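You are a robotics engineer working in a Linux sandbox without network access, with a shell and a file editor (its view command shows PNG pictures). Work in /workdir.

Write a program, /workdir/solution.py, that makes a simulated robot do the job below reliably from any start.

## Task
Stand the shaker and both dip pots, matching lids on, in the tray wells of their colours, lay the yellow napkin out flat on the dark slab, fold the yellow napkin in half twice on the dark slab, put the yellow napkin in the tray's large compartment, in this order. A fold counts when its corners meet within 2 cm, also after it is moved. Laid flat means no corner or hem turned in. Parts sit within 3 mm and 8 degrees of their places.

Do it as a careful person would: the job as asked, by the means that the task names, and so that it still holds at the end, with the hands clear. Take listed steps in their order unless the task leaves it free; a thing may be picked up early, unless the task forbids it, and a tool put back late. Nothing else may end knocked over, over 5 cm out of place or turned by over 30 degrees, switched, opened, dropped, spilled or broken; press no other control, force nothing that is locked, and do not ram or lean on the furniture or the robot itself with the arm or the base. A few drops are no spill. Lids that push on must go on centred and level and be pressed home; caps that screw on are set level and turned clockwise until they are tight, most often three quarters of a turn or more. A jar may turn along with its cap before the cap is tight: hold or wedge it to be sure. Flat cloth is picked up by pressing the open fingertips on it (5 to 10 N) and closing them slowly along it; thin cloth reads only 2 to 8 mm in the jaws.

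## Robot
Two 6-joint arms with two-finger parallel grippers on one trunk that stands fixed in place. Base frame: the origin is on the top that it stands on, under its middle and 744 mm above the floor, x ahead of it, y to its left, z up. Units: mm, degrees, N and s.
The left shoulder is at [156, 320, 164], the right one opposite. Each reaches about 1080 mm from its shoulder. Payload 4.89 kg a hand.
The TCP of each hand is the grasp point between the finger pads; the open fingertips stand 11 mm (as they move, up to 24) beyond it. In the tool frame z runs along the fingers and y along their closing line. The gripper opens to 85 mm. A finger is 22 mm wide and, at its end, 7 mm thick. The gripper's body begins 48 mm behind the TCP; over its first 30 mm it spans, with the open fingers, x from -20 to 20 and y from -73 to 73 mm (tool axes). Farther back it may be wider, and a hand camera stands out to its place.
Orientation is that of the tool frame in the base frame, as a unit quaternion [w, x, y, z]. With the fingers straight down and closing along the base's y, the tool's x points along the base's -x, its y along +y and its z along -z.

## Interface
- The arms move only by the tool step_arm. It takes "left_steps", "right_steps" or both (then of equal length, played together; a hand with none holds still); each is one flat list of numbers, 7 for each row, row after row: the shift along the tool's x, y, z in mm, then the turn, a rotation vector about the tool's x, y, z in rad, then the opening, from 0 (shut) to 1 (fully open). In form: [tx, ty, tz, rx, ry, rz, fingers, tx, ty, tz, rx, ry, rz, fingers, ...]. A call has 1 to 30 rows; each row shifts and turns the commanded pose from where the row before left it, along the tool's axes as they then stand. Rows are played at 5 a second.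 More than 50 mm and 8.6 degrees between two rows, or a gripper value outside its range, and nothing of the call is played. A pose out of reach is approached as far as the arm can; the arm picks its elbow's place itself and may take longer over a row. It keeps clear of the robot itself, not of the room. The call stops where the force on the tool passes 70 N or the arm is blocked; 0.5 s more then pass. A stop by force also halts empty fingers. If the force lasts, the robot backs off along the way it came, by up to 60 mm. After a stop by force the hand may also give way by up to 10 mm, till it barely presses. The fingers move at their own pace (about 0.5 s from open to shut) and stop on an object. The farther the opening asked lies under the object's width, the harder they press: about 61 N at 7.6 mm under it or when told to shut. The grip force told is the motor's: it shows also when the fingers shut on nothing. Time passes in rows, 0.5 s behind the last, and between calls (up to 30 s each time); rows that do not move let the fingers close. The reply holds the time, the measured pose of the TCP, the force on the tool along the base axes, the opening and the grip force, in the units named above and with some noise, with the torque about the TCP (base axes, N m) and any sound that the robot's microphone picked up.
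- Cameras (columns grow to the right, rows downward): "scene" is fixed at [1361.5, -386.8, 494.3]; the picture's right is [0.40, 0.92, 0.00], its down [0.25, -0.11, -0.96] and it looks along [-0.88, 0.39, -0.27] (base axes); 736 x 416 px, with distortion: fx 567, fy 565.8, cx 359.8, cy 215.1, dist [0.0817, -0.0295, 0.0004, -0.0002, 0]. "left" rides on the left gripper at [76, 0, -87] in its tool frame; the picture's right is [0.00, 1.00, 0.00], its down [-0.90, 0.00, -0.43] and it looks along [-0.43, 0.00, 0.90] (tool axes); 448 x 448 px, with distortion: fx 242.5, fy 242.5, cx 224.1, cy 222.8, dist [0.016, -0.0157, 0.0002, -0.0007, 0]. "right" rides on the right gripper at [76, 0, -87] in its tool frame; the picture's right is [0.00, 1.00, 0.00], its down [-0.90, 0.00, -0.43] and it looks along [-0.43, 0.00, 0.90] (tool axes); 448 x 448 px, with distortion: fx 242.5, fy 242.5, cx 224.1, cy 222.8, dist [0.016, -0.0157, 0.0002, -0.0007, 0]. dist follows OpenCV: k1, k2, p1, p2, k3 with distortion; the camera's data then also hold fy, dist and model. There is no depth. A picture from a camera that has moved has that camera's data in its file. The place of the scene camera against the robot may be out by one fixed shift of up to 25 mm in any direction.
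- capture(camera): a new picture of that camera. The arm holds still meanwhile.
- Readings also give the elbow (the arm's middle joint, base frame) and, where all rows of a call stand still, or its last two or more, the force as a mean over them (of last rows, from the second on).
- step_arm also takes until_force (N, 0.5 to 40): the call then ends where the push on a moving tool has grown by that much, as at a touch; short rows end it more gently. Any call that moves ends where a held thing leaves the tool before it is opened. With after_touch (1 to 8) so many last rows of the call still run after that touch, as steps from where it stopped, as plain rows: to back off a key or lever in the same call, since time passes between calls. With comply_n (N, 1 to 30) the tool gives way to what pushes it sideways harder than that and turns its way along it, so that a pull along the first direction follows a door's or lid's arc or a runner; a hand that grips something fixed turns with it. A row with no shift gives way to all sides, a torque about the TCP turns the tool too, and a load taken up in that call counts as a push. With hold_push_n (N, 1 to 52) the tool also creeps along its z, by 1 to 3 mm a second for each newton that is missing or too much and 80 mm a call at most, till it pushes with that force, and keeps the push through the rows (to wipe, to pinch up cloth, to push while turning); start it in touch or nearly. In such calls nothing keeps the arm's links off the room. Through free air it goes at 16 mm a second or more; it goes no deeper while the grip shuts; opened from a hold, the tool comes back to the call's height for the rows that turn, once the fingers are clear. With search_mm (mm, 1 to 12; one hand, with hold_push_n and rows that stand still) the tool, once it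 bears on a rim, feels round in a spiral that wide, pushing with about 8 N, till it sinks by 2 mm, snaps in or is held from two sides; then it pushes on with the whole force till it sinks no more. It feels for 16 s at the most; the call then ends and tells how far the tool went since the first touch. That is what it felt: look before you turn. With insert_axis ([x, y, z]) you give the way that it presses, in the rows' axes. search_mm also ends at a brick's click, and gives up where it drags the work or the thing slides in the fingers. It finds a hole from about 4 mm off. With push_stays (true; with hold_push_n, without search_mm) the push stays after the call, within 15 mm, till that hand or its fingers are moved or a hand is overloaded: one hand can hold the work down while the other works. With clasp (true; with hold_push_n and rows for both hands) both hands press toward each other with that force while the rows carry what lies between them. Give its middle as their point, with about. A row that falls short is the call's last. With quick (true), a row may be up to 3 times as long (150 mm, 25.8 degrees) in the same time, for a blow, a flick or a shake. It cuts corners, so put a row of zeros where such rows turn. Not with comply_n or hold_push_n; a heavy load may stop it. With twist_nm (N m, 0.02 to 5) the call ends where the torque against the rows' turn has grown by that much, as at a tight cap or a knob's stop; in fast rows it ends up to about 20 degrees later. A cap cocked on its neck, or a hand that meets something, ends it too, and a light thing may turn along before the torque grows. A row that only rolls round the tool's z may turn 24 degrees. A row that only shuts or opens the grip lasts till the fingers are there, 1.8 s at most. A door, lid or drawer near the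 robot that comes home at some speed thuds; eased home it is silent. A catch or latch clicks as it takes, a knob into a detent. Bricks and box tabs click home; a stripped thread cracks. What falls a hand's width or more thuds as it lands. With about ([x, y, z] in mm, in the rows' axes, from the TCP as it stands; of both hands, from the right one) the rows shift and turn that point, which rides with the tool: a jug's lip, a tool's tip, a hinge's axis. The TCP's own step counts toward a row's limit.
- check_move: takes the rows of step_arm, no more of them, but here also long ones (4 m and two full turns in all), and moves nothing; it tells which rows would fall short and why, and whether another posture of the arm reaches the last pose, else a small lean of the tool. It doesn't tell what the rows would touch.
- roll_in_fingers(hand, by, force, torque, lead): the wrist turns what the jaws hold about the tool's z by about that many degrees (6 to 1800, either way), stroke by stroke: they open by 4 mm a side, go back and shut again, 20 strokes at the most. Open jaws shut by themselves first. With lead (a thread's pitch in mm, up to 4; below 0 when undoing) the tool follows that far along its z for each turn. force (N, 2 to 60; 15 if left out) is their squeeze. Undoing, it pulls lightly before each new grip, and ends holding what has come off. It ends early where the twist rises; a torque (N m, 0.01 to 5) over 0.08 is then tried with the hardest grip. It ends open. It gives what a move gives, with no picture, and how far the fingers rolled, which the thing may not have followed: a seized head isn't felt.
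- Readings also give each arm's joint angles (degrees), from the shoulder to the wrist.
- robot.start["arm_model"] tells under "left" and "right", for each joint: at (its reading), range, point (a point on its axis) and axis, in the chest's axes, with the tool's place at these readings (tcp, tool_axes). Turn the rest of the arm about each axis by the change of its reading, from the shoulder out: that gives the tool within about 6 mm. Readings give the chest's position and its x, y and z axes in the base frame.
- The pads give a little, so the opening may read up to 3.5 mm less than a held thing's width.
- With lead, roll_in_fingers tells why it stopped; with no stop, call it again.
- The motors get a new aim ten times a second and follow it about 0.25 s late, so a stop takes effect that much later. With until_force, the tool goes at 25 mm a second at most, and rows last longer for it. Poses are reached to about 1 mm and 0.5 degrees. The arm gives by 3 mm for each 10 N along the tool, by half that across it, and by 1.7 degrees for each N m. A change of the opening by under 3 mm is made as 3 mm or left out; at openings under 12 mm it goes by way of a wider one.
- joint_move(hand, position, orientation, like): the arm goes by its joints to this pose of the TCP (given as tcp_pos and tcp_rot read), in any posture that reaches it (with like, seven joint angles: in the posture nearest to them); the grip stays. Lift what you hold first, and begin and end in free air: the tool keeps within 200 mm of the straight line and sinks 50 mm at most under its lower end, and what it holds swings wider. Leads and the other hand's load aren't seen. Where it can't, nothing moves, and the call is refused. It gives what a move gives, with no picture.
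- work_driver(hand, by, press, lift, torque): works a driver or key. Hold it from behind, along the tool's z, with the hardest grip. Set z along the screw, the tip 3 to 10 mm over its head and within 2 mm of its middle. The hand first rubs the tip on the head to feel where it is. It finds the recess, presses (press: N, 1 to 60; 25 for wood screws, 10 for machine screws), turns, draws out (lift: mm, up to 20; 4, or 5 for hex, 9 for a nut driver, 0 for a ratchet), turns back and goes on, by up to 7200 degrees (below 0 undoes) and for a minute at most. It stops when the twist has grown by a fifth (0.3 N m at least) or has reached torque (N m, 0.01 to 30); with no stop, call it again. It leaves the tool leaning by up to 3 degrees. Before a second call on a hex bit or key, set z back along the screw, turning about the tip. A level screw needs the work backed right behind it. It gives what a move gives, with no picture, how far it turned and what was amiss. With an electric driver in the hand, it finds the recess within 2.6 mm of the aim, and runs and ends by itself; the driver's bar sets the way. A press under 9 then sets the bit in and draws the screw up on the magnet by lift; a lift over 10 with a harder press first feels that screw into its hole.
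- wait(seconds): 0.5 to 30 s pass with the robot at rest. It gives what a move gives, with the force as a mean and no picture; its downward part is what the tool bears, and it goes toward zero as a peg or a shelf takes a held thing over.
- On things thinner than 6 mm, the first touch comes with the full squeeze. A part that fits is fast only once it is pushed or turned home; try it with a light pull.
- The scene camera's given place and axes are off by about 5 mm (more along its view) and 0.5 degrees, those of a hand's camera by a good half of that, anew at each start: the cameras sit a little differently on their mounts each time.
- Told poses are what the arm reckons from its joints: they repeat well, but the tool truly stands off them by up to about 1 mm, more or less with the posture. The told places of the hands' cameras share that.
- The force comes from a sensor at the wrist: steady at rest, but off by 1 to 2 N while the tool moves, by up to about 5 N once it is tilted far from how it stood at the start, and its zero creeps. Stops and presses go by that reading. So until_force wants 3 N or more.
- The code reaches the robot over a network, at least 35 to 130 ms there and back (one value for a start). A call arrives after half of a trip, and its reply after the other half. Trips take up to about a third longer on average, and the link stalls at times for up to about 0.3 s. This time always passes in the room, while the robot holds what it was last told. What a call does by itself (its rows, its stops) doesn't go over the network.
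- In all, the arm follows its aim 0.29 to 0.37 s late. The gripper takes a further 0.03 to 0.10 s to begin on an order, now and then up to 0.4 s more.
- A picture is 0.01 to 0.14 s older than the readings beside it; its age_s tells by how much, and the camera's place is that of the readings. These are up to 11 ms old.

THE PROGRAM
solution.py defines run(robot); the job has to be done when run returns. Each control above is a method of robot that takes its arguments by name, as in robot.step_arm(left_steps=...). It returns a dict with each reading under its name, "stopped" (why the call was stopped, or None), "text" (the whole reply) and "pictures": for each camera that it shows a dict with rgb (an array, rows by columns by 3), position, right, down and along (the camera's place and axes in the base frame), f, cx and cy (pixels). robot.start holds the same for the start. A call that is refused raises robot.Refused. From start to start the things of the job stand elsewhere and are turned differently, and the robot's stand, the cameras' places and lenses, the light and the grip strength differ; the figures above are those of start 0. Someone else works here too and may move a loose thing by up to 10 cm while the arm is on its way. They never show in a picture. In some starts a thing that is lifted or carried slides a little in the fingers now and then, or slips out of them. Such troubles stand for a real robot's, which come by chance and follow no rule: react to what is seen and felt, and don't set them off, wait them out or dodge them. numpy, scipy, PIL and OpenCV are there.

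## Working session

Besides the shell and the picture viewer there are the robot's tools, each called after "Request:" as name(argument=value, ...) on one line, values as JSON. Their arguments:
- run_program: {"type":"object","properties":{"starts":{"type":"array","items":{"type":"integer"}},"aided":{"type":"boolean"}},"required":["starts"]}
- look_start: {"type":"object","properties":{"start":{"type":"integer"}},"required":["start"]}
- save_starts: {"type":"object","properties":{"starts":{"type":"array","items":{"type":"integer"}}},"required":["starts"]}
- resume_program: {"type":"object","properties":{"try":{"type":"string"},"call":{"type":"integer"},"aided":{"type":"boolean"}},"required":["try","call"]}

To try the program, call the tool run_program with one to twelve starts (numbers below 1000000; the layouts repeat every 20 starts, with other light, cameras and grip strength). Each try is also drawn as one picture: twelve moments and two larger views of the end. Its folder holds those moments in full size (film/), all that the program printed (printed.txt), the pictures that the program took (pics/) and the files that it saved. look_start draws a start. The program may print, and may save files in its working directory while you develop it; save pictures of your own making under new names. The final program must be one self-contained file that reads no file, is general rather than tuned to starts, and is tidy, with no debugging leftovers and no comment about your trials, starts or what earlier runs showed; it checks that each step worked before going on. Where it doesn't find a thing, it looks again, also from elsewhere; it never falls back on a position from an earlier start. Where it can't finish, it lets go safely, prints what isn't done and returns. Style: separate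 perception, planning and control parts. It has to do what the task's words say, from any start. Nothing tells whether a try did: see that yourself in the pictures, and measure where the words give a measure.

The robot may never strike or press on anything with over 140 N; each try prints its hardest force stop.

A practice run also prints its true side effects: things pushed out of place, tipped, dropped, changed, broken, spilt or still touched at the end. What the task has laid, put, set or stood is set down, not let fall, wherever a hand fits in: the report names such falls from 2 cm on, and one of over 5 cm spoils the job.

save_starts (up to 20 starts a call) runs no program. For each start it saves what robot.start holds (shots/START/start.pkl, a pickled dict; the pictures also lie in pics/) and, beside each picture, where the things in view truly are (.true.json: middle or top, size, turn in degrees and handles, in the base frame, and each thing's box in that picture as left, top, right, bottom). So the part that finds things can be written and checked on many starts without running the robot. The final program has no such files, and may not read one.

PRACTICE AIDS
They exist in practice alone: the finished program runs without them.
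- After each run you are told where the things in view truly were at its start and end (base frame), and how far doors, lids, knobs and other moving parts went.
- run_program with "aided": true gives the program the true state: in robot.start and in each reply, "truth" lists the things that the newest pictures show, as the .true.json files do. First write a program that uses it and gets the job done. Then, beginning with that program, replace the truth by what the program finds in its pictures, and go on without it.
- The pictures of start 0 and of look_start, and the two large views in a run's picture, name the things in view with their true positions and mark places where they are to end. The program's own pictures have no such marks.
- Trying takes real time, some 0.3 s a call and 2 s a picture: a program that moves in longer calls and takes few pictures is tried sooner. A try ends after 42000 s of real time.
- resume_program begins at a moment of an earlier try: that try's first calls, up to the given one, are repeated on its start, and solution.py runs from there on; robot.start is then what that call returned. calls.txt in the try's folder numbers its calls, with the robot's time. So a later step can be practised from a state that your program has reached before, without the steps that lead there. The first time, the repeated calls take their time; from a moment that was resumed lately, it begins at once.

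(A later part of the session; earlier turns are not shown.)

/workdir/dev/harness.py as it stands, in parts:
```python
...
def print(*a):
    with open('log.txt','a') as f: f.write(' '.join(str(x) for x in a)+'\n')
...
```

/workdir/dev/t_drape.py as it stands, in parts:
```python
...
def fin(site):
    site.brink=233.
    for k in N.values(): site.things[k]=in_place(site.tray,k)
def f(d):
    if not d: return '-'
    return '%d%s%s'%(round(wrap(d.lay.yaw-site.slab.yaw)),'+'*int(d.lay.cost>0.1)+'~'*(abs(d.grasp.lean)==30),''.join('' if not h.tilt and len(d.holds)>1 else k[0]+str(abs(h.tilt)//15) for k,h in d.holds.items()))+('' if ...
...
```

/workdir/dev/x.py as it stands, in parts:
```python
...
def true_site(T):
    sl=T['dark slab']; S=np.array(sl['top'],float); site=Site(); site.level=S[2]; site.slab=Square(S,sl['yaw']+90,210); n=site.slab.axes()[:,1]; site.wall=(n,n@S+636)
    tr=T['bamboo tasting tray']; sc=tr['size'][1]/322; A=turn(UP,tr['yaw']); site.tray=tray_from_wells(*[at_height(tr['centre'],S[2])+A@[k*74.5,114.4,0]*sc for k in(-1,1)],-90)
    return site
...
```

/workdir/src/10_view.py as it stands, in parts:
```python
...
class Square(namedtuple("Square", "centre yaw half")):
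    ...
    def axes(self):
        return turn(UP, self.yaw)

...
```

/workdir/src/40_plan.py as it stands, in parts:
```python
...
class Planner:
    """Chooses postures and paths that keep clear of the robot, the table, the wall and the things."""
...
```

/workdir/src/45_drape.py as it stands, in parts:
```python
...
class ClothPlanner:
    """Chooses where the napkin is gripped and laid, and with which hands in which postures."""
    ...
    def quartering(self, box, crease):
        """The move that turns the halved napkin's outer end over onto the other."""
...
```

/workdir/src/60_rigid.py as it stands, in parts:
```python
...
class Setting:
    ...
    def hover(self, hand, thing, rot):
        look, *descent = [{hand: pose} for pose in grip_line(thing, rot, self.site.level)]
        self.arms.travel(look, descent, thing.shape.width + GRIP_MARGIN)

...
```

```bash
cd /workdir && cat dev/w.py dev/e38.py dev/mt.sh dev/mk.sh dev/t_drape.py; cat src/20_napkin.py
```

```text
import json
MOCK='MOCK' in os.environ
def record(**k):
    with open('rec.jsonl','a') as f: f.write(json.dumps(k,default=lambda a:np.round(a,1).tolist())+'\n')
def corners(robot):
    if MOCK: return np.array(robot.truth['dark slab']['top'])+[[160,-160,0],[160,160,0],[-160,160,0],[-160,-160,0.]]
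    return np.array(robot.truth['yellow napkin']['own_corners'],float)
class Stop(Exception): pass
class LabDraping(Draping):
    def run(s,d):
        s.rec.update(grasp=d.grasp._asdict(),lay=d.lay._asdict(),lean=d.lean,holds=d.holds,pinches=[]); r=Draping.run(s,d); s.rec['held']=r; return r
    def pinch(s,g,hands,press):
        Draping.pinch(s,g,hands,press); a=s.arms; s.rec['pinches'].append([(h[0],a.opening[h],a.width(h),a.squeeze(h)) for h in hands])
    def close(s,g,hands,goal):
        a=s.arms; left=at_height(heading(g.yaw+90),0); FT=lambda:[(a.force(h)[2],1000*left@a.readings.get(h+'_wrist_torque',np.zeros(3))) for h in hands]; b=FT(); Draping.close(s,g,hands,goal); s.rec.setdefault('FT',[]).append((b,FT()))
    def follow(s,st,step):
        if len(st)==12:
            a=s.arms; s.rec['pinches'].append([(h[0],a.opening[h],a.width(h),a.squeeze(h)) for h in st[0]])
            for c in st[0]: a.picture(c); print('tag',a.robot.npic,'wr2')
            s.rec['Cr']=corners(a.robot)
        Draping.follow(s,st,step); a=s.arms; s.rec.setdefault('W',[]).append([(a.opening[h],a.width(h),a.squeeze(h)) for h in st[0]])
        stage=s.rec['stage']; name={1:'r',9:'h',10:'d',12:'d'}.get(len(st))
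        if stage and name:
            if name=='h': a.wait(1)
            for c in ['scene']*(name=='h') or st[0]: a.picture(c); print('tag',a.robot.npic,'w%s%d'%(name,stage))
            s.rec['C'+name]=corners(a.robot); s.rec['P'+name]=[a.pose(h).pos+23.7*a.pose(h).rot[:,2] for h in st[0]]
class LabFolding(Folding):
    def __init__(s,eyes,D=LabDraping):
        Folding.__init__(s,eyes); s.r=eyes.arms.robot; s.draping=D(eyes.arms); s.draping.rec={'stage':0}; s.var={}; s.n=0
    def look(s):
        rec=s.draping.rec; nap=Folding.look(s) if not MOCK or not s.n else s.fake(); s.n+=1; tag=('s','f1','f2','in')[rec['stage']]; note(s.r,tag,nap); t=s.r.truth['yellow napkin']; s.pending=dict(rec,tag=tag,C1=corners(s.r),Q=nap.corners(),box=nap.box(s.lead),area=nap.area,open=t['lies_open'],top=t['top_z']-s.site.level,pic=s.r.npic,t=s.r.last['time'],var=s.var,lead=s.lead)
        return nap
    def fake(s):
        l,w=((160,160),(80,160),(80,80),(80,80))[s.stage]; P=np.array([[l,-w],[l,w],[-l,w],[-l,-w],[l,-w]])@turn(UP,s.lead)[:2,:2].T+s.place[:2]
        return Napkin(np.vstack([np.linspace(a,b,int(span(a,b)),endpoint=False) for a,b in zip(P,P[1:])]))
    def judge(s,nap):
        was=s.stage; st=Folding.judge(s,nap); record(**s.pending,judged=st); s.draping.rec={'stage':st,'C0':corners(s.r)}; s.after(was,st,nap); return st
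    def after(s,was,st,nap):
        if st<was and was>=2 or s.n>8: raise Stop
def prepare(robot,rigid=False):
    if MOCK:
        T=robot.truth; sl=T['dark slab']; S=np.array(sl['top'],float); site=Site(); site.level=S[2]; site.slab=Square(S,sl['yaw']+90,210); n=site.slab.axes()[:,1]; site.wall=(n,n@S+636); site.brink=233.
        tr=T['bamboo tasting tray']; sc=tr['size'][1]/322; A=turn(UP,tr['yaw']); site.tray=tray_from_wells(*[at_height(tr['centre'],S[2])+A@[k*74.5,114.4,0]*sc for k in(-1,1)],-90); return Eyes(Arms(robot,Planner(site)))
    eyes=start_eyes(robot)
    if rigid: print('left',Setting(eyes).run()); report_rigid(robot)
    else: eyes.THINGS=(); eyes.take_stock()
    return eyes
def probe(eyes):
    a,s=eyes.arms,eyes.site; A=s.slab.axes(); rot=tool_rot(s.slab.yaw+90); P=lambda u,z:Pose(s.slab.centre+A@[u,-150,z+23.7],rot)
    a.travel({'right':P(285,160)}); a.move({'right':(P(285,-12),0)}); a.wait(); a.glide({'right':P(228,-12)},step=2,until_force=3); a.wait()
    print('BRINK',s.brink,(a.pose('right').pos-s.slab.centre)@A[:,0],a.force('right')); a.move({'right':P(270,-12)},{'right':(P(270,160),85)})
def main(robot):
    k=startno()//20%12; eyes=prepare(robot); F=LabFolding(eyes); v=F.var=dict(first=(90,90,0)[k%3],arc=((.9,1.),(.95,1.3),(.8,1.6))[k//4],over=(20,27)[k%2],shift=(0,15)[k//2%2])
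    if k%4==0: probe(eyes)
    F.FIRST=v['first']; P=F.planner; P.OVERHANG=v['over']; globals()['TURNING']=TURNING._replace(lift=v['arc'][0],cruise=v['arc'][1]); plan=F.plan
    def p(nap):
        if F.stage==2: P.CREASE_SHIFT=-v['shift']*np.sign(wrap(F.lead-F.site.slab.yaw))
        return plan(nap)
    F.plan=p
    try: print('left',F.run())
    except Stop: pass
#!/bin/bash
cd /workdir; rm -rf /tmp/mock/000_start3; dev/mk.sh "$@"; MOCK=1 python3 dev/mock.py 3 runs/021_start303/cap001.pk | tail -4; grep -E "TROUBLE|Error|line " /tmp/mock/000_start3/log.txt | tail -4 | cut -c1-200; wc -l /tmp/mock/000_start3/rec.jsonl
#!/bin/bash
# usage: dev/mk.sh files...   builds solution.py from src (all but 90_run) + harness + files
cd /workdir; cat $(ls src/*.py | grep -v 90_) dev/harness.py "$@" > solution.py; python3 -m py_compile solution.py
python3 dev/undef.py
from t_plan import *
def fin(site):
    site.brink=233.
    for k in N.values(): site.things[k]=in_place(site.tray,k)
def f(d):
    if not d: return '-'
    return '%d%s%s'%(round(wrap(d.lay.yaw-site.slab.yaw)),'+'*int(d.lay.cost>0.1)+'~'*(abs(d.grasp.lean)==30),''.join('' if not h.tilt and len(d.holds)>1 else k[0]+str(abs(h.tilt)//15) for k,h in d.holds.items()))+('' if d.leans==d.LEANS[0] else '^%d'%d.LEANS.index(d.leans))
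H=lambda y:at_height(heading(y),0)
def rect(c,yaw,d,w):
    C=[c[:2]+turn(UP,yaw)[:2,:2]@[a*d/2,b*w/2] for a,b in((1,-1),(1,1),(-1,1),(-1,-1),(1,-1))]
    return Napkin(np.vstack([np.linspace(p,q,int(span(p,q)),endpoint=False) for p,q in zip(C,C[1:])]))
if __name__=='__main__':
  for s in eval(sys.argv[1]):
    site,st,T=true_site(s); fin(site); P=ClothPlanner(Planner(site)); sl=site.slab; t0=time.time(); c=sl.centre+12*sl.axes()[:,0]; o=[]
    for n,way,then in((320,0,P.quartering),(165,90,P.stowing)):
      for cr in(1,-1):
        m=P.sliding(rect(c,sl.yaw,n,165),sl.yaw-way*cr,cr,then); o+=['-' if not m else 'v%d:'%round((m.lay.centre-sl.centre)@sl.axes()[:,1])+f(then((m.lay.centre[:2],sl.yaw,n,165),cr)).replace('-180','')]
      o+=['|']
    o+=[f(P.halving(rect(c,sl.yaw,320,320),np.zeros(2)))]
    print(s,*o,'%.0fs'%(time.time()-t0))


# ======================================================================================
# Perception: the napkin
# ======================================================================================

# A straight stretch of the outline, with the cloth on its left; `square` tells at which ends it makes a right angle.
Edge = namedtuple("Edge", "start end square")


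def fit_line(points):
    """A place on the line through points, and its direction from the first of them toward the last."""
    direction, place = cv2.fitLine(points.astype(np.float32), cv2.DIST_L1, 0, 0.01, 0.01).reshape(2, 2).astype(float)
    return place, direction * np.copysign(1, direction @ (points[-1] - points[0]))


def find_napkin(views, grid, on_wood):
    """The napkin on a grid of 1 mm, if the views show all of it. `on_wood` marks where the ground is yellowish too."""
    colours = np.array([cv2.GaussianBlur(view.colours(grid), (5, 5), 1.0) for view in views])
    seen = np.isfinite(colours).all(-1)
    colours = np.take_along_axis(np.nan_to_num(colours), seen.argmax(0)[None, ..., None], axis=0)[0]
    red, green, blue = np.moveaxis(tone(colours), -1, 0)
    gold = (green - blue) * (red - green > -0.04) * (red - green < 0.8 * (green - blue))
    full = np.sort(gold, axis=None)[-9000]
    cloth = np.uint8(gold > full * np.where(on_wood, 0.76, 0.5))
    cloth = cv2.morphologyEx(cv2.morphologyEx(cloth, cv2.MORPH_OPEN, disc(3)), cv2.MORPH_CLOSE, disc(5))
    outlines = cv2.findContours(cloth, cv2.RETR_EXTERNAL, cv2.CHAIN_APPROX_NONE)[0]
    if full < 0.55 or not outlines:
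        return None
    cells = tuple(max(outlines, key=cv2.contourArea)[:, 0, ::-1].T)
    napkin = Napkin(grid[cells][:, :2])
    return napkin if napkin.area > 8000 and ndimage.binary_erosion(seen.any(0), iterations=3)[cells].all() else None


class Napkin:
    """The napkin as its outline, which runs counterclockwise, shows it from above."""

    def __init__(self, outline):
        self.outline = outline
        self.contour = outline.astype(np.float32)
        moments = cv2.moments(self.contour[:, None])
        self.area = moments["m00"]
        self.centre = np.array([moments["m10"], moments["m01"]]) / self.area

    def depth(self, place):
        """How far a place lies inside the outline."""
        return cv2.pointPolygonTest(self.contour, (float(place[0]), float(place[1])), True)

    def chord(self, place, direction):
        """How far the cloth reaches back (below 0) and ahead from a place along a direction."""
        offsets = self.outline - place
        sides = offsets @ left_of(direction) > 0
        crossings = offsets[sides != np.roll(sides, 1)] @ direction
        if self.depth(place) < 1:
            return np.zeros(2)
        return np.array([crossings[crossings < 0].max(), crossings[crossings > 0].min()])

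    def edges(self, band):
        """The straight stretches of the outline, cut to where a band of this depth along them is all cloth."""
        bends = cv2.approxPolyDP(self.contour, 8, True)[:, 0]
        marks = sorted(np.linalg.norm(self.outline - bend, axis=1).argmin() for bend in bends)
        for begin, end in zip(marks, marks[1:] + [marks[0] + len(self.outline)]):
            points = self.outline.take(range(begin + 8, end - 8), axis=0, mode="wrap")
            if len(points) > 50:
                place, along = fit_line(points)
                rim, shallow, middle, deep = (self.chord(place + depth * left_of(along), along) for depth in (6, 25, band, 85))
                back, ahead = max(rim[0], shallow[0], middle[0]), min(rim[1], shallow[1], middle[1])
                square = (abs(deep - shallow) < 14) & (abs(middle - shallow) < 12) & (abs(rim - shallow) < 25)
                yield Edge(place + back * along, place + ahead * along, square)

    def corners(self):
        """The corners of the four-sided figure that the outline follows best."""
        corners = cv2.boxPoints(cv2.minAreaRect(self.contour)).astype(float)
        for reach in (40, 14, 7):
            lines = []
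            for start, end in zip(corners, np.roll(corners, -1, axis=0)):
                along, offsets = unit(end - start), self.outline - (start + end) / 2
                near = (abs(offsets @ along) < 0.4 * span(start, end)) & (abs(offsets @ left_of(along)) < reach)
                place, along = fit_line(self.outline[near]) if near.sum() > 30 else (start, along)
                lines.append([*left_of(along), -left_of(along) @ place])
            crossings = np.cross(np.roll(lines, 1, axis=0), lines)
            corners = crossings[:, :2] / crossings[:, 2:]
        return corners

    def box(self, yaw):
        """The smallest rectangle round the outline: its middle, its axis nearest to a heading, its length that way, its width."""
        centre, sides, angle = cv2.minAreaRect(self.contour)
        axis = yaw + wrap(angle - yaw, 90)
        return (np.array(centre), axis, *(sides if abs(wrap(axis - angle, 180)) < 45 else sides[::-1]))

    def is_flat(self):
        """Whether it shows as a full square, with no corner or hem turned in."""
        corners = self.corners()
        sides = np.linalg.norm(corners - np.roll(corners, 1, axis=0), axis=1)
        return (sides.min() > max(0.94 * sides.max(), 260) and min(map(self.depth, corners)) > -12.5
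                and self.area > 0.905 * max(self.box(0)[2:]) ** 2)

    def tip(self):
        """The place on the outline that sticks out farthest."""
        return self.outline[np.linalg.norm(self.outline - self.centre, axis=1).argmax()]
```

```bash
cd /workdir && cat src/40_plan.py
```

```text
TRAVEL_HEIGHT = 125.0
GRIP_TILTS = (0, 15, 30, 45, 55)
GRIP_MARGIN = 24.0


def grip_line(thing, rot, level):
    """The poses by which a hand comes down on a thing: to look at it, over it, just clear of it and holding it."""
    shape, along = thing.shape, rot[:, 2]
    pad = thing.foot + (shape.tips + 11 * abs(rot[2, 0]) - 10 * along[2]) * UP
    hold = pad - (tip_reach(shape.width) - 10) * along
    near = hold + 26 * UP
    sight = rot @ unit([max(rot[2, 0] / along[2], -0.22), 0, 1])
    lens_on_foot = thing.foot - rot @ CAMERA_MOUNT
    look = lens_on_foot - sight * max(255 + shape.tips, (lens_on_foot[2] - level - TRAVEL_HEIGHT - 35) / sight[2])
    return [Pose(place, rot) for place in (look, near + 55 * unit(UP - along), near, hold)]


def view_cone(pose, target):
    """The space through which a hand's camera sees a place and its surroundings."""
    lens = pose.pos + pose.rot @ CAMERA_MOUNT
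    centres = [lens + share * (target - lens) for share in (0.3, 0.55, 0.8)]
    return capsules([(centre, centre, 0.42 * np.linalg.norm(centre - lens)) for centre in centres])


class Planner:
    """Chooses postures and paths that keep clear of the robot, the table, the wall and the things."""

    def __init__(self, site):
        self.site = site
        self.random = np.random.default_rng(0)
        self.unreached = {hand: [] for hand in HANDS}

    def room(self, hand, joints, opening=FULL_OPENING, other=None, travelling=False, things=None):
        """Room (mm) of postures to everything known, and to the other arm if its joint angles are given."""
        links = arm_shape(hand, np.nan_to_num(joints), opening)[1]
        moving = part(links, MOVING)
        ends = np.array(moving[:2])
        lows = (ends[..., 2] - self.site.level if travelling else self.site.over_table(ends)).min(0) - moving.radii
        rooms = [own_room(joints, links), self.site.over_background(np.linspace(*ends[..., 0, :], 12)).min(0) - 0.8 * moving.radii[0],
                 lows[..., 1:].min(-1) - TRAVEL_HEIGHT if travelling else 4 * (lows[..., :-2].min(-1) - 12)]
        if self.site.wall is not None:
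            normal, distance = self.site.wall
            rooms.append(distance - 15 - ((ends @ normal).max(0) + moving.radii).max(-1))
        if other is not None:
            rooms.append(mutual_room(links, arm_shape(OTHER[hand], np.nan_to_num(other), opening)[1]))
        if things is not None:
            rooms.append(2 * gap(moving, things))
        rooms += [np.where(self.effort(joints, posture) < 14, -1, np.inf) for posture in self.unreached[hand] if not travelling]
        return np.nan_to_num(np.min(np.broadcast_arrays(*rooms), axis=0), nan=-999.0)

    @staticmethod
    def effort(start, goal):
        return np.linalg.norm((goal - start) * [1, 1, 1, 0.6, 0.6, 0.4], axis=-1)

    def route(self, hand, start, goal, other):
        """Postures that lead from start to goal, straight or by way of others; None if there is no way."""
        least = min(self.room(hand, np.array([start, goal]), other=other, travelling=True).min() - 2, 5)

        def clear(a, b):
            steps = np.linspace(a, b, int(abs(b - a).max() / 2.5) + 2)
            return self.room(hand, steps, other=other, travelling=True).min() >= least

        if clear(start, goal):
            return [start, goal]
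        spread = self.random.uniform(0.3, 1.5, (600, 1)) * [25, 20, 30, 20, 10, 50]
        ways = start + self.random.uniform(0, 1, (600, 6)) * (goal - start) + self.random.normal(0, spread)
        places = arm_shape(hand, ways)[0].pos
        ways = ways[(self.room(hand, ways, other=other, travelling=True) > 10)
                    & (places[:, 0] > 0) & (abs(places[:, 1]) < 780) & (places[:, 2] < 650)]
        ways = ways[np.argsort(self.effort(start, ways) + self.effort(ways, goal))][:120]
        firsts, lasts = [], []
        for way in ways:
            first, last = clear(start, way), clear(way, goal)
            if first and last:
                return [start, way, goal]
            firsts += [way] * int(first)
            lasts += [way] * int(last)
        return next(([start, a, b, goal] for a, b in itertools.product(firsts[:15], lasts[:15]) if clear(a, b)), None)

    def rests(self, hand, roll=0.0):
        """Raised postures in which an arm can wait."""
        rests = np.array([[swing, lift, bend, lift + bend, 90, roll] for swing in range(-90, 21, 15)
                          for lift, bend in ((-15, 100), (0, 80), (15, 50))], float)
        return rests[self.room(hand, rests, travelling=True) > 5]

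    def room_from_resting(self, hand, work):
        """The room that the other arm can leave to each row of postures by waiting in the right place."""
        links = arm_shape(hand, np.nan_to_num(work))[1]
        return np.max([mutual_room(links, arm_shape(OTHER[hand], rest)[1]).min(-1) for rest in self.rests(OTHER[hand])], axis=0)

    def best_rest(self, hand, joints, work, cone):
        """Where an arm waits while the other takes the postures `work`, and perhaps looks through a cone."""
        rests = np.vstack([joints, self.rests(hand, joints[5])])
        rooms = mutual_room(arm_shape(OTHER[hand], work)[1], arm_shape(hand, rests[:, None])[1])
        worth = np.minimum(rooms, 60).mean(-1) + 4 * np.minimum(rooms.min(-1), 30)
        if cone is not None:
            worth += 0.5 * np.minimum(gap(part(arm_shape(hand, rests)[1], OUTER), cone), 20)
        return rests[np.argmax(worth - 0.1 * self.effort(joints, rests))]

    def view_pose(self, hand, target, distance, joints, rots, sight):
        """The handiest pose from which a hand's camera sees a place, with no part of its arm or the trunk between.

        `sight` is the angle between the fingers and the line of sight.
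        """
        lenses = target - distance * rots @ turn([0, 1, 0], -sight) @ UP
        poses = Pose(lenses - rots @ CAMERA_MOUNT, rots)
        postures = arm_joints(hand, poses)
        ray = capsules([(lenses, target + 0 * lenses, 25)])
        arm = part(arm_shape(hand, np.nan_to_num(postures))[1], ARM)
        rooms = np.min([self.room(hand, postures), self.room(hand, postures, travelling=True),
                        self.room_from_resting(hand, postures[:, None]), gap(ray, arm), gap(ray, TRUNK)], axis=0)
        if rooms.max() < 3:
            return None
        worth = np.minimum(rooms, 25) - 0.15 * self.effort(joints, np.nan_to_num(postures))
        best = np.argmax(np.where(rooms < 3, -np.inf, worth))
        return Pose(poses.pos[best], rots[best])

    def best_grip(self, hand, thing, tilt, joints):
        """The best way to hold a thing where it stands with a given tilt: its worth, orientation and posture."""
        lines = [grip_line(thing, tool_rot(yaw, tilt), self.site.level) for yaw in range(0, 360, 10)]
        postures = arm_joints(hand, stack([stack(line) for line in lines]))
        others = self.site.obstacles(apart_from=thing)
        rooms = self.room(hand, postures, thing.shape.width + GRIP_MARGIN, things=others).min(-1)
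        usable = rooms > 1
        if usable.any():
            rooms[usable] = np.minimum(rooms[usable], self.room_from_resting(hand, postures[usable]))
        worth = np.where(rooms > 1, np.minimum(rooms, 24) - 0.3 * tilt - 0.03 * self.effort(joints, postures[:, 0]), -np.inf)
        best = worth.argmax()
        return worth[best], lines[best][0].rot, postures[best, 0]

    def transfer(self, thing, foot, joints):
        """The hand, of those in `joints`, and its two orientations that best bring a thing to a place; None if none can."""
        best, most = None, -np.inf
        for tilt, hand in itertools.product(GRIP_TILTS, joints):
            if most > 2 * (24 - 0.3 * tilt):
                break
            taking, take_rot, posture = self.best_grip(hand, thing, tilt, joints[hand])
            if np.isfinite(taking):
                putting, put_rot, _ = self.best_grip(hand, thing._replace(foot=foot), tilt, posture)
                if taking + putting > most:
                    best, most = (hand, take_rot, put_rot), taking + putting
        return best
```

```bash
cd /workdir && sed -i 's/self.arms.travel(look, descent, thing.shape.width + GRIP_MARGIN)/self.arms.travel(look, descent)/' src/60_rigid.py && cat dev/t_plan.py | head -40 && cd dev && time python3 t_drape.py 'range(20)'
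```

```text
import sys,time; sys.path.insert(0,'dev'); from data import *; from lay import layout
G=src(); globals().update(G)
N={'pepper shaker':('grey','shaker'),'salsa pot':('red','pot'),'guacamole pot':('green','pot'),'salsa pot lid':('red','lid'),'guacamole pot lid':('green','lid')}
def true_site(s):
    T,st=layout(s); sl=T.get('dark slab',{'top':[282,66,-5],'yaw':-95}); S=np.array(sl['top'],float); site=Site(); site.level=S[2]; site.slab=Square(S,sl['yaw']+90,210); n=site.slab.axes()[:,1]; site.wall=(n,n@S+636)
    tr=T['bamboo tasting tray']; sc=tr['size'][1]/322; A=turn(UP,tr['yaw']); site.tray=tray_from_wells(*[at_height(tr['centre'],S[2])+A@[k*74.5,114.4,0]*sc for k in(-1,1)],-90)
    for n,k in N.items(): site.things[k]=Thing(*k,at_height(T[n]['centre'],S[2]),sc)
    return site,st,T
if __name__=='__main__':
  for s in range(20):
    site,st,T=true_site(s); pl=Planner(site); J={h:np.delete(st[h+'_joint angles'],2) for h in HANDS}; o=[]; t0=time.time()
    f=lambda p:'%s%d'%(p[0][0],round(np.degrees(np.arccos(min(1,-p[1][2,2]))))) if p else 'NONE'
    for k in N.values():
        th=site.things[k]; goal=(site.things[k[0],'pot'] if k[1]=='lid' else site.tray.wells[k[0]]).seat(); p=pl.transfer(th,goal,J)
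        sp=site.slab.centre+site.slab.axes()@[120,-120,0]
        o.append(f(p) if p else f(pl.transfer(th,sp,J))+'>'+f(pl.transfer(th._replace(foot=sp),goal,J))); site.things[k]=th._replace(foot=goal)
    print(s,*o,'%.1fs'%(time.time()-t0),len(pl.rests('left')))
0 v40:r1l1^3 v40:r1l1^3 | v0:-27l1 v0:153l1 | -90+l2 6s
1 v20:r2l1^3 v-20:r2l1^3 | v0:-78l1^1 v0:-78l0 | -90+l1 4s
2 v20:r2l1^3 v-20:r1l2^3 | v0:-79l1^1 v0:-79l0^1 | 90+r1 4s
3 v20:r1l2^3 v-20:r2l1^2 | v0:-7r1 v0:-7l1 | -90l1 4s
4 v20:r1l2^3 v-20:r2l1^2 | v0:-22l0 v0:-22l0 | -90r1 3s
5 v20:r1l2^3 v-20:r1l2^2 | v0:-5l0 v0:-5l1 | 90+l1 2s
6 v20:r1l2^3 v-20:r2l1^2 | v0:-84l0 v0:-84l0 | -90r1 3s
7 v20:r1l2^2 v-20:r2l1^3 | v0:-95l0^1 v0:-95l0^1 | 90l1 5s
8 v20:r2l1^3 v-20:r2l1^3 | v0:-104l0 v0:-14l0 | -90+l1 4s
9 v20:r2l1^2 v-20:r1l1 | v0:-96l1 v0:-96l1 | 90r1 2s
10 v20:r2l1^2 v-20:r1l1^1 | v0:-101l2 v0:-101l2 | 90r2l1 2s
11 v20:r2l1^3 v-20:r1l1^2 | v0:-1l0 v0:-1l0 | -90+r1 4s
12 v20:r2l1^3 v-20:r2l1^3 | v0:-56l0^1 v0:-56l1^1 | -90+l1 4s
13 v20:r2l1^2 v-20:r1l1 | v0:-98l0 v0:-98l1 | 90r1 2s
14 v20:r1l1^2 v-20:r1l1 | v0:61l1^1 v0:61l1^1 | 90 2s
15 v20:r1l1 v-20:r1l1^1 | v0:-72l1^2 v0:-72l0^2 | -90r1 5s
16 v20:r1l1^3 v0:r1l1^3 | v0:-86r0 v0:-86r0 | -90+r1^2 9s
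17 v20:r1l2^3 v-20:r1l2^3 | v0:20l0^2 v0:20l0^2 | -90r1 5s
18 v20:r2l1^1 v-20:r1l1 | v0:-83l0 v0:-83l1 | 90r1 3s
19 v20:r2l1^1 v-20:r1l1 | v0:13r2 v0:103l0^1 | 90r1 2s
real	1m16.367s
user	1m15.280s
sys	0m0.622s
```

```bash
cd /workdir && cat src/30_kin.py && sed -n 1,400p src/15_things.py | sed -n 175,256p
```

```text
# ======================================================================================
# Planning: the arms
# ======================================================================================

SHOULDER = np.array([60.0, -420.0, 164.0])  # of the right arm; the left arm is its mirror image
MIRROR = {"right": np.array([1.0, 1.0, 1.0]), "left": np.array([1.0, -1.0, 1.0])}
UPPER_ARM, FOREARM, WRIST_DROP, WRIST_SIDE, ARM_SIDE, HAND_LENGTH = 425.0, 392.0, 100.0, 127.0, 134.0, 242.0
JOINT_RANGE = np.array([[-170, 170], [-95, 112], [2, 164], [-66, 273], [-170, 170], [-175, 175]], float)
CAMERA_MOUNT = np.array([76.0, 0.0, -87.0])
TRUNK = capsules([((0, 0, 0), (0, 0, 40), 50), ((-80, 0, 95), (55, 0, 95), 27), ((-80, 0, 102), (-80, 0, 102), 32),
                  ((-5, 0, 100), (-170, 0, 800), 18)])
STAND, MOVING, OUTER, ARM, WRIST, HAND, FINGERS = np.s_[:3, 2:, 4:, :8, 5:8, 8:, 12:]


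def arm_joints(hand, pose):
    """Joint angles for poses of the TCP (elbow up); NaN where out of reach."""
    mirror = MIRROR[hand]
    x_tool, z_tool = pose.rot[..., 0] * mirror, pose.rot[..., 2] * mirror
    wrist = pose.pos * mirror - HAND_LENGTH * z_tool - SHOULDER
    with np.errstate(invalid="ignore", divide="ignore"):
        q1 = np.arctan2(wrist[..., 1], wrist[..., 0]) - np.arcsin(ARM_SIDE / np.hypot(wrist[..., 0], wrist[..., 1]))
        out = np.stack([np.cos(q1), np.sin(q1), 0 * q1], -1)
        side = np.cross(UP, out)
        drop = unit(np.cross(z_tool, side))
        fore_end = wrist - WRIST_DROP * drop
        r, z = dot(fore_end, out), fore_end[..., 2]
        q3 = np.arccos((r * r + z * z - UPPER_ARM ** 2 - FOREARM ** 2) / (2 * UPPER_ARM * FOREARM))
    q2 = np.arctan2(r, z) - np.arctan2(FOREARM * np.sin(q3), UPPER_ARM + FOREARM * np.cos(q3))
    q4 = q2 + q3 + np.pi - (np.arctan2(dot(drop, out), drop[..., 2]) + np.pi / 2) % (2 * np.pi)
    q5 = np.arccos(np.clip(dot(z_tool, side), -1, 1))
    q6 = np.arctan2(dot(x_tool, np.cross(drop, z_tool)), -dot(x_tool, drop))
    return np.degrees(np.stack([wrap(q1, 2 * np.pi), q2, q3, q4, q5, q6], -1))


def arm_shape(hand, joints, opening=FULL_OPENING):
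    """The TCP's pose and the arm's links, from its base to the fingers, for sets of joint angles."""
    q1, q2, q3, q4, q5, q6 = np.moveaxis(np.radians(joints), -1, 0)[..., None]
    out = np.concatenate([np.cos(q1), np.sin(q1), 0 * q1], -1)
    side = np.cross(UP, out)
    upper, fore, drop = (np.sin(a) * out + np.cos(a) * UP for a in (q2, q2 + q3, q2 + q3 + np.pi / 2 - q4))
    z_tool = np.cos(q5) * side + np.sin(q5) * np.cross(side, drop)
    x_tool = np.sin(q6) * np.cross(drop, z_tool) - np.cos(q6) * drop
    y_tool = np.cross(z_tool, x_tool)
    shoulder = SHOULDER + 0 * out
    elbow = shoulder + UPPER_ARM * upper
    fore_end = elbow + FOREARM * fore + (ARM_SIDE - WRIST_SIDE) * side
    wrist = fore_end + WRIST_DROP * drop + WRIST_SIDE * side
    tcp = wrist + HAND_LENGTH * z_tool
    opening = np.asarray(opening)[..., None]
    knuckle, tip = (28 + 0.28 * opening) * y_tool, (opening / 2 + 2) * y_tool
    camera, box = tcp + 76 * x_tool - 95 * z_tool, tcp - 55 * x_tool - 95 * z_tool
    tips = tcp + (tip_reach(opening) - 11) * z_tool
    links = capsules([
        (shoulder - 164 * UP, shoulder + 10 * UP, 72),
        (shoulder + 38 * side, shoulder + 158 * side, 60),
        (shoulder + 138 * side, shoulder + 138 * side + 400 * upper, 50),
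        (elbow + 27 * side, elbow + 147 * side, 55),
        (elbow + 7 * side, fore_end, 38),
        (fore_end - 20 * side, fore_end + 120 * side, 40),
        (wrist - 110 * drop, wrist + 10 * drop, 40),
        (wrist - 20 * z_tool, tcp - 142 * z_tool, 40),
        (tcp - 142 * z_tool, tcp - 110 * z_tool, 38),
        (camera, camera, 28),
        (box, box, 25),
        (tcp - 55 * z_tool - knuckle, tcp - 55 * z_tool + knuckle, 22),
        (tips + tip, tcp - 35 * z_tool + tip + 12 * y_tool, 12),
        (tips - tip, tcp - 35 * z_tool - tip - 12 * y_tool, 12)])
    mirror = MIRROR[hand]
    x_tool, z_tool = x_tool * mirror, z_tool * mirror
    pose = Pose(tcp * mirror, np.stack([x_tool, np.cross(z_tool, x_tool), z_tool], -1))
    return pose, Capsules(links.starts * mirror, links.ends * mirror, links.radii)


def own_room(joints, links):
    """How much room (mm) postures leave to the arm itself, the trunk, the joints' ends and singular postures."""
    lift, bend, pitch = np.moveaxis(np.radians(joints[..., 1:4]), -1, 0)
    wrist_reach = UPPER_ARM * np.sin(lift) + FOREARM * np.sin(lift + bend) + WRIST_DROP * np.cos(lift + bend - pitch)
    return np.min([gap(part(links, WRIST), part(links, STAND)) - 30, stand_room(links, links),
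                   gap(part(links, np.s_[2:12]), TRUNK) - 14, gap(part(links, FINGERS), TRUNK) - 6,
                   4 * np.minimum(joints - JOINT_RANGE[:, 0], JOINT_RANGE[:, 1] - joints).min(-1) - 12,
                   4 * (joints[..., 2] - 16), 4 * (65 - abs(joints[..., 4] - 90)), wrist_reach - 90], axis=0)


def stand_room(links, stand_links):
    """A hand's room to an arm's stand, round which the robot keeps a wide berth."""
    return (gap(part(links, HAND), part(stand_links, STAND)) - 24) / 2


def mutual_room(links, other_links):
    """How much room the two arms leave to each other."""
    return np.min([gap(part(links, ARM), other_links) - 15, gap(links, part(other_links, ARM)) - 15,
                   stand_room(links, other_links), gap(part(links, HAND), part(other_links, HAND)) - 4], axis=0)
def in_place(tray, key):
    """A thing as it stands in its place in the tray."""
    colour, kind = key
    return Thing(colour, kind, holder_of(tray, key).seat(), tray.scale)


def holder_of(tray, key):
    """The well that a thing goes into, or the pot that a lid goes onto."""
    colour, kind = key
    return in_place(tray, (colour, "pot")) if kind == "lid" else tray.wells[colour]


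def pile_at(tray, colour):
    """An outer well with all that belongs in it, from the top down."""
    return [in_place(tray, (colour, "lid")), in_place(tray, (colour, "pot")), tray.wells[colour]]


def measure_tray(view, tray):
    """The tray as a close view of its wells shows it; None if they aren't there."""
    tops = [first(measure_thing(view, thing) for thing in pile_at(tray, colour)) for colour in ("red", "green")]
    if not all(tops):
        return None
    red, green = (at_height(top.foot, tray.wells["grey"].foot[2]) for top in tops)
    return tray_from_wells(red, green, 90 * np.sign(wrap(tray.compartment.yaw - bearing(green - red))))


class Site:
    """What is known of the table and the things on it."""

    def __init__(self):
        self.level = 0.0
        self.slab = None
        self.brink = None
        self.wall = None
        self.tray = None
        self.things = {}
        self.seated = []

    def grid(self):
        """The part of the table's level that the arms can work on."""
        return level_grid((250, 0), (430, 760), 2.5, self.level)

    def ground(self, place):
        """The place on the table, or on the tray's floor, under a place."""
        compartment = self.tray.compartment
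        return at_height(place, compartment.centre[2] if compartment.beyond(place) < 0 else self.level)

    def over_table(self, places):
        """How far places lie over the table, or beyond its front edge."""
        beyond = (places - self.slab.centre) @ self.slab.axes()[:, 0] - self.brink if self.brink else -np.inf
        return np.maximum(places[..., 2] - self.level, beyond)

    def over_background(self, places):
        """How far places lie from the space behind the table, where the cameras don't look and things may stand."""
        before = (places - self.slab.centre) @ self.slab.axes()[:, 0] + 2.15 * self.slab.half if self.slab else places[..., 0] + 130
        return np.maximum(places[..., 2] - self.level - 280, before)

    def on_tray(self, places):
        compartment = self.tray.compartment
        wells = compartment._replace(centre=(compartment.centre + self.tray.wells["grey"].foot) / 2)
        return np.minimum(compartment.beyond(places), wells.beyond(places) - 10) < 14

    def obstacles(self, apart_from=None):
        """The things as capsules, leaving out one of them and what it stands on."""
        things = [thing for thing in self.things.values()
                  if apart_from is None or thing.key != apart_from.key and span(thing.foot, apart_from.foot) > 15]
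        return capsules([(thing.foot, thing.foot + (thing.shape.height - 0.7 * thing.shape.girth) * UP, thing.shape.girth)
                         for thing in things]) if things else None

    def free_room(self, places):
        """How far places on the table lie from the robot's feet, the wells and the things."""
        discs = [(np.zeros(2), 50), *((SHOULDER * mirror, 75) for mirror in MIRROR.values()),
                 *((thing.foot, thing.shape.girth) for thing in [*self.tray.wells.values(), *self.things.values()])]
        return np.min([np.linalg.norm(places[..., :2] - centre[:2], axis=-1) - radius for centre, radius in discs], axis=0)


def bare_spots(view, site):
    """Places on the slab with nothing near them, the freest first."""
    grid = level_grid(site.slab.centre, 1.45 * site.slab.half, 4.0, site.level)
    bare = (tint(view.colours(grid), "grey") > 0.5) & (site.slab.beyond(grid) < 25)
    room = np.minimum(4.0 * ndimage.distance_transform_edt(bare), site.free_room(grid))
    return [place for place, free in peaks(room, grid, 70, 5) if free > 45]
```

```bash
cd /workdir/dev && cat > t_turn.py <<'E'
from t_drape import *
import t_drape
for s in eval(sys.argv[1]):
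    site,st,T=true_site(s); fin(site); t_drape.site=site; P=ClothPlanner(Planner(site)); sl=site.slab
    for cr in (1,):
        o=[]
        for v in range(-140,141,40):
            c=sl.centre+sl.axes()@[233+24-160,v,0]
            m=P.quartering((c[:2],sl.yaw,320,165),cr); o.append(f(m).replace('-180','').replace('180',''))
        print(s,sl.centre[:2].round(),round(sl.yaw),*o)
E
python3 t_turn.py 'range(20)'
```

```text
0 [222. 125.] -32 - - - - - r1l1^3 - -
1 [284.  98.] -2 r1l2^2 r1l1 r2l1^2 r2l1^3 r2l1^3 r2l1^3 r1l1^3 -
2 [269.  64.] -11 r1l2^3 r1l1^1 r1l1^1 r1l1^2 r2l1^3 r1l2^3 r2l1^3 r2l1^3
3 [300.  54.] -3 r1l2^3 r1l2^2 r1l1 r1l1^1 r1l2^3 r2l1^3 r1l1^3 r2l1^3
4 [307.  65.] -6 r1l2^3 r1l1 r1l1 r2l1^2 r1l2^3 r1l2^3 r2l1^3 r1l1^3
5 [318.   6.] -10 r1l2^3 r1l2^3 r1l2^1 r1l2^2 r1l2^3 r1l1^2 r1l2^3 r1l1^3
6 [340.  89.] -6 r1l2 r1l1^1 r1l1^1 r1l1^2 r1l2^3 r1l2^3 r1l2^3 r2l1^3
7 [324. -70.] 2 r1l2^3 r1l2^3 r2l1^3 r2l1^3 r1l2^2 r1l1 r1l1^1 r1l1^2
8 [298. 112.] -2 r1l1 r1l1 r2l1^2 r2l1^3 r2l1^3 r2l1^3 r1l1^3 -
9 [313.  25.] -6 r1l2^3 r1l2^3 r1l1 r2l1 r2l1^2 r1l2^3 r1l2^3 r2l1^3
10 [268.   3.] -9 - r1l1^3 r1l1^2 r1l1 r2l1^2 r1l2^3 r1l2^3 r1l1^3
11 [282.  66.] -5 r1l2^3 r1l1 r1l1 r2l1^2 r2l1^3 r2l1^3 r2l1^3 r1l1^3
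12 [312. 144.] -2 r1l1 r2l1^2 r1l2^3 r2l1^3 r2l1^3 r2l1^3 r1l1^3 -
13 [303.  20.] -3 r1l2^3 r1l2^3 r1l1 r1l1 r2l1^2 r2l1^3 r2l1^3 r1l1^3
14 [331.  31.] -6 r1l2^3 r1l2^2 r1l2^1 r1l1 r1l1^2 r1l1^2 r1l2^3 r1l2^3
15 [302.  -7.] 6 r1l2^3 r2l1^3 r2l1^3 r1l2^2 r1l1 r1l1 r2l1^3 r1l1^3
16 [ 261. -138.] -3 - - - - r1l1^3 - - -
17 [324. 117.] -3 r1l1 r2l1 r2l1^2 r1l2^3 r1l2^3 r1l1^3 r2l1^3 r1l1^3
18 [318.  12.] -3 r1l2^3 r1l2^3 r1l2^2 r1l1 r2l1^1 r2l1^2 r1l2^3 r2l1^3
19 [306.  -3.] -6 r1l1^3 r1l2^3 r1l1^2 r1l1 r2l1^1 r2l1^2 r1l2^3 r1l2^3
```

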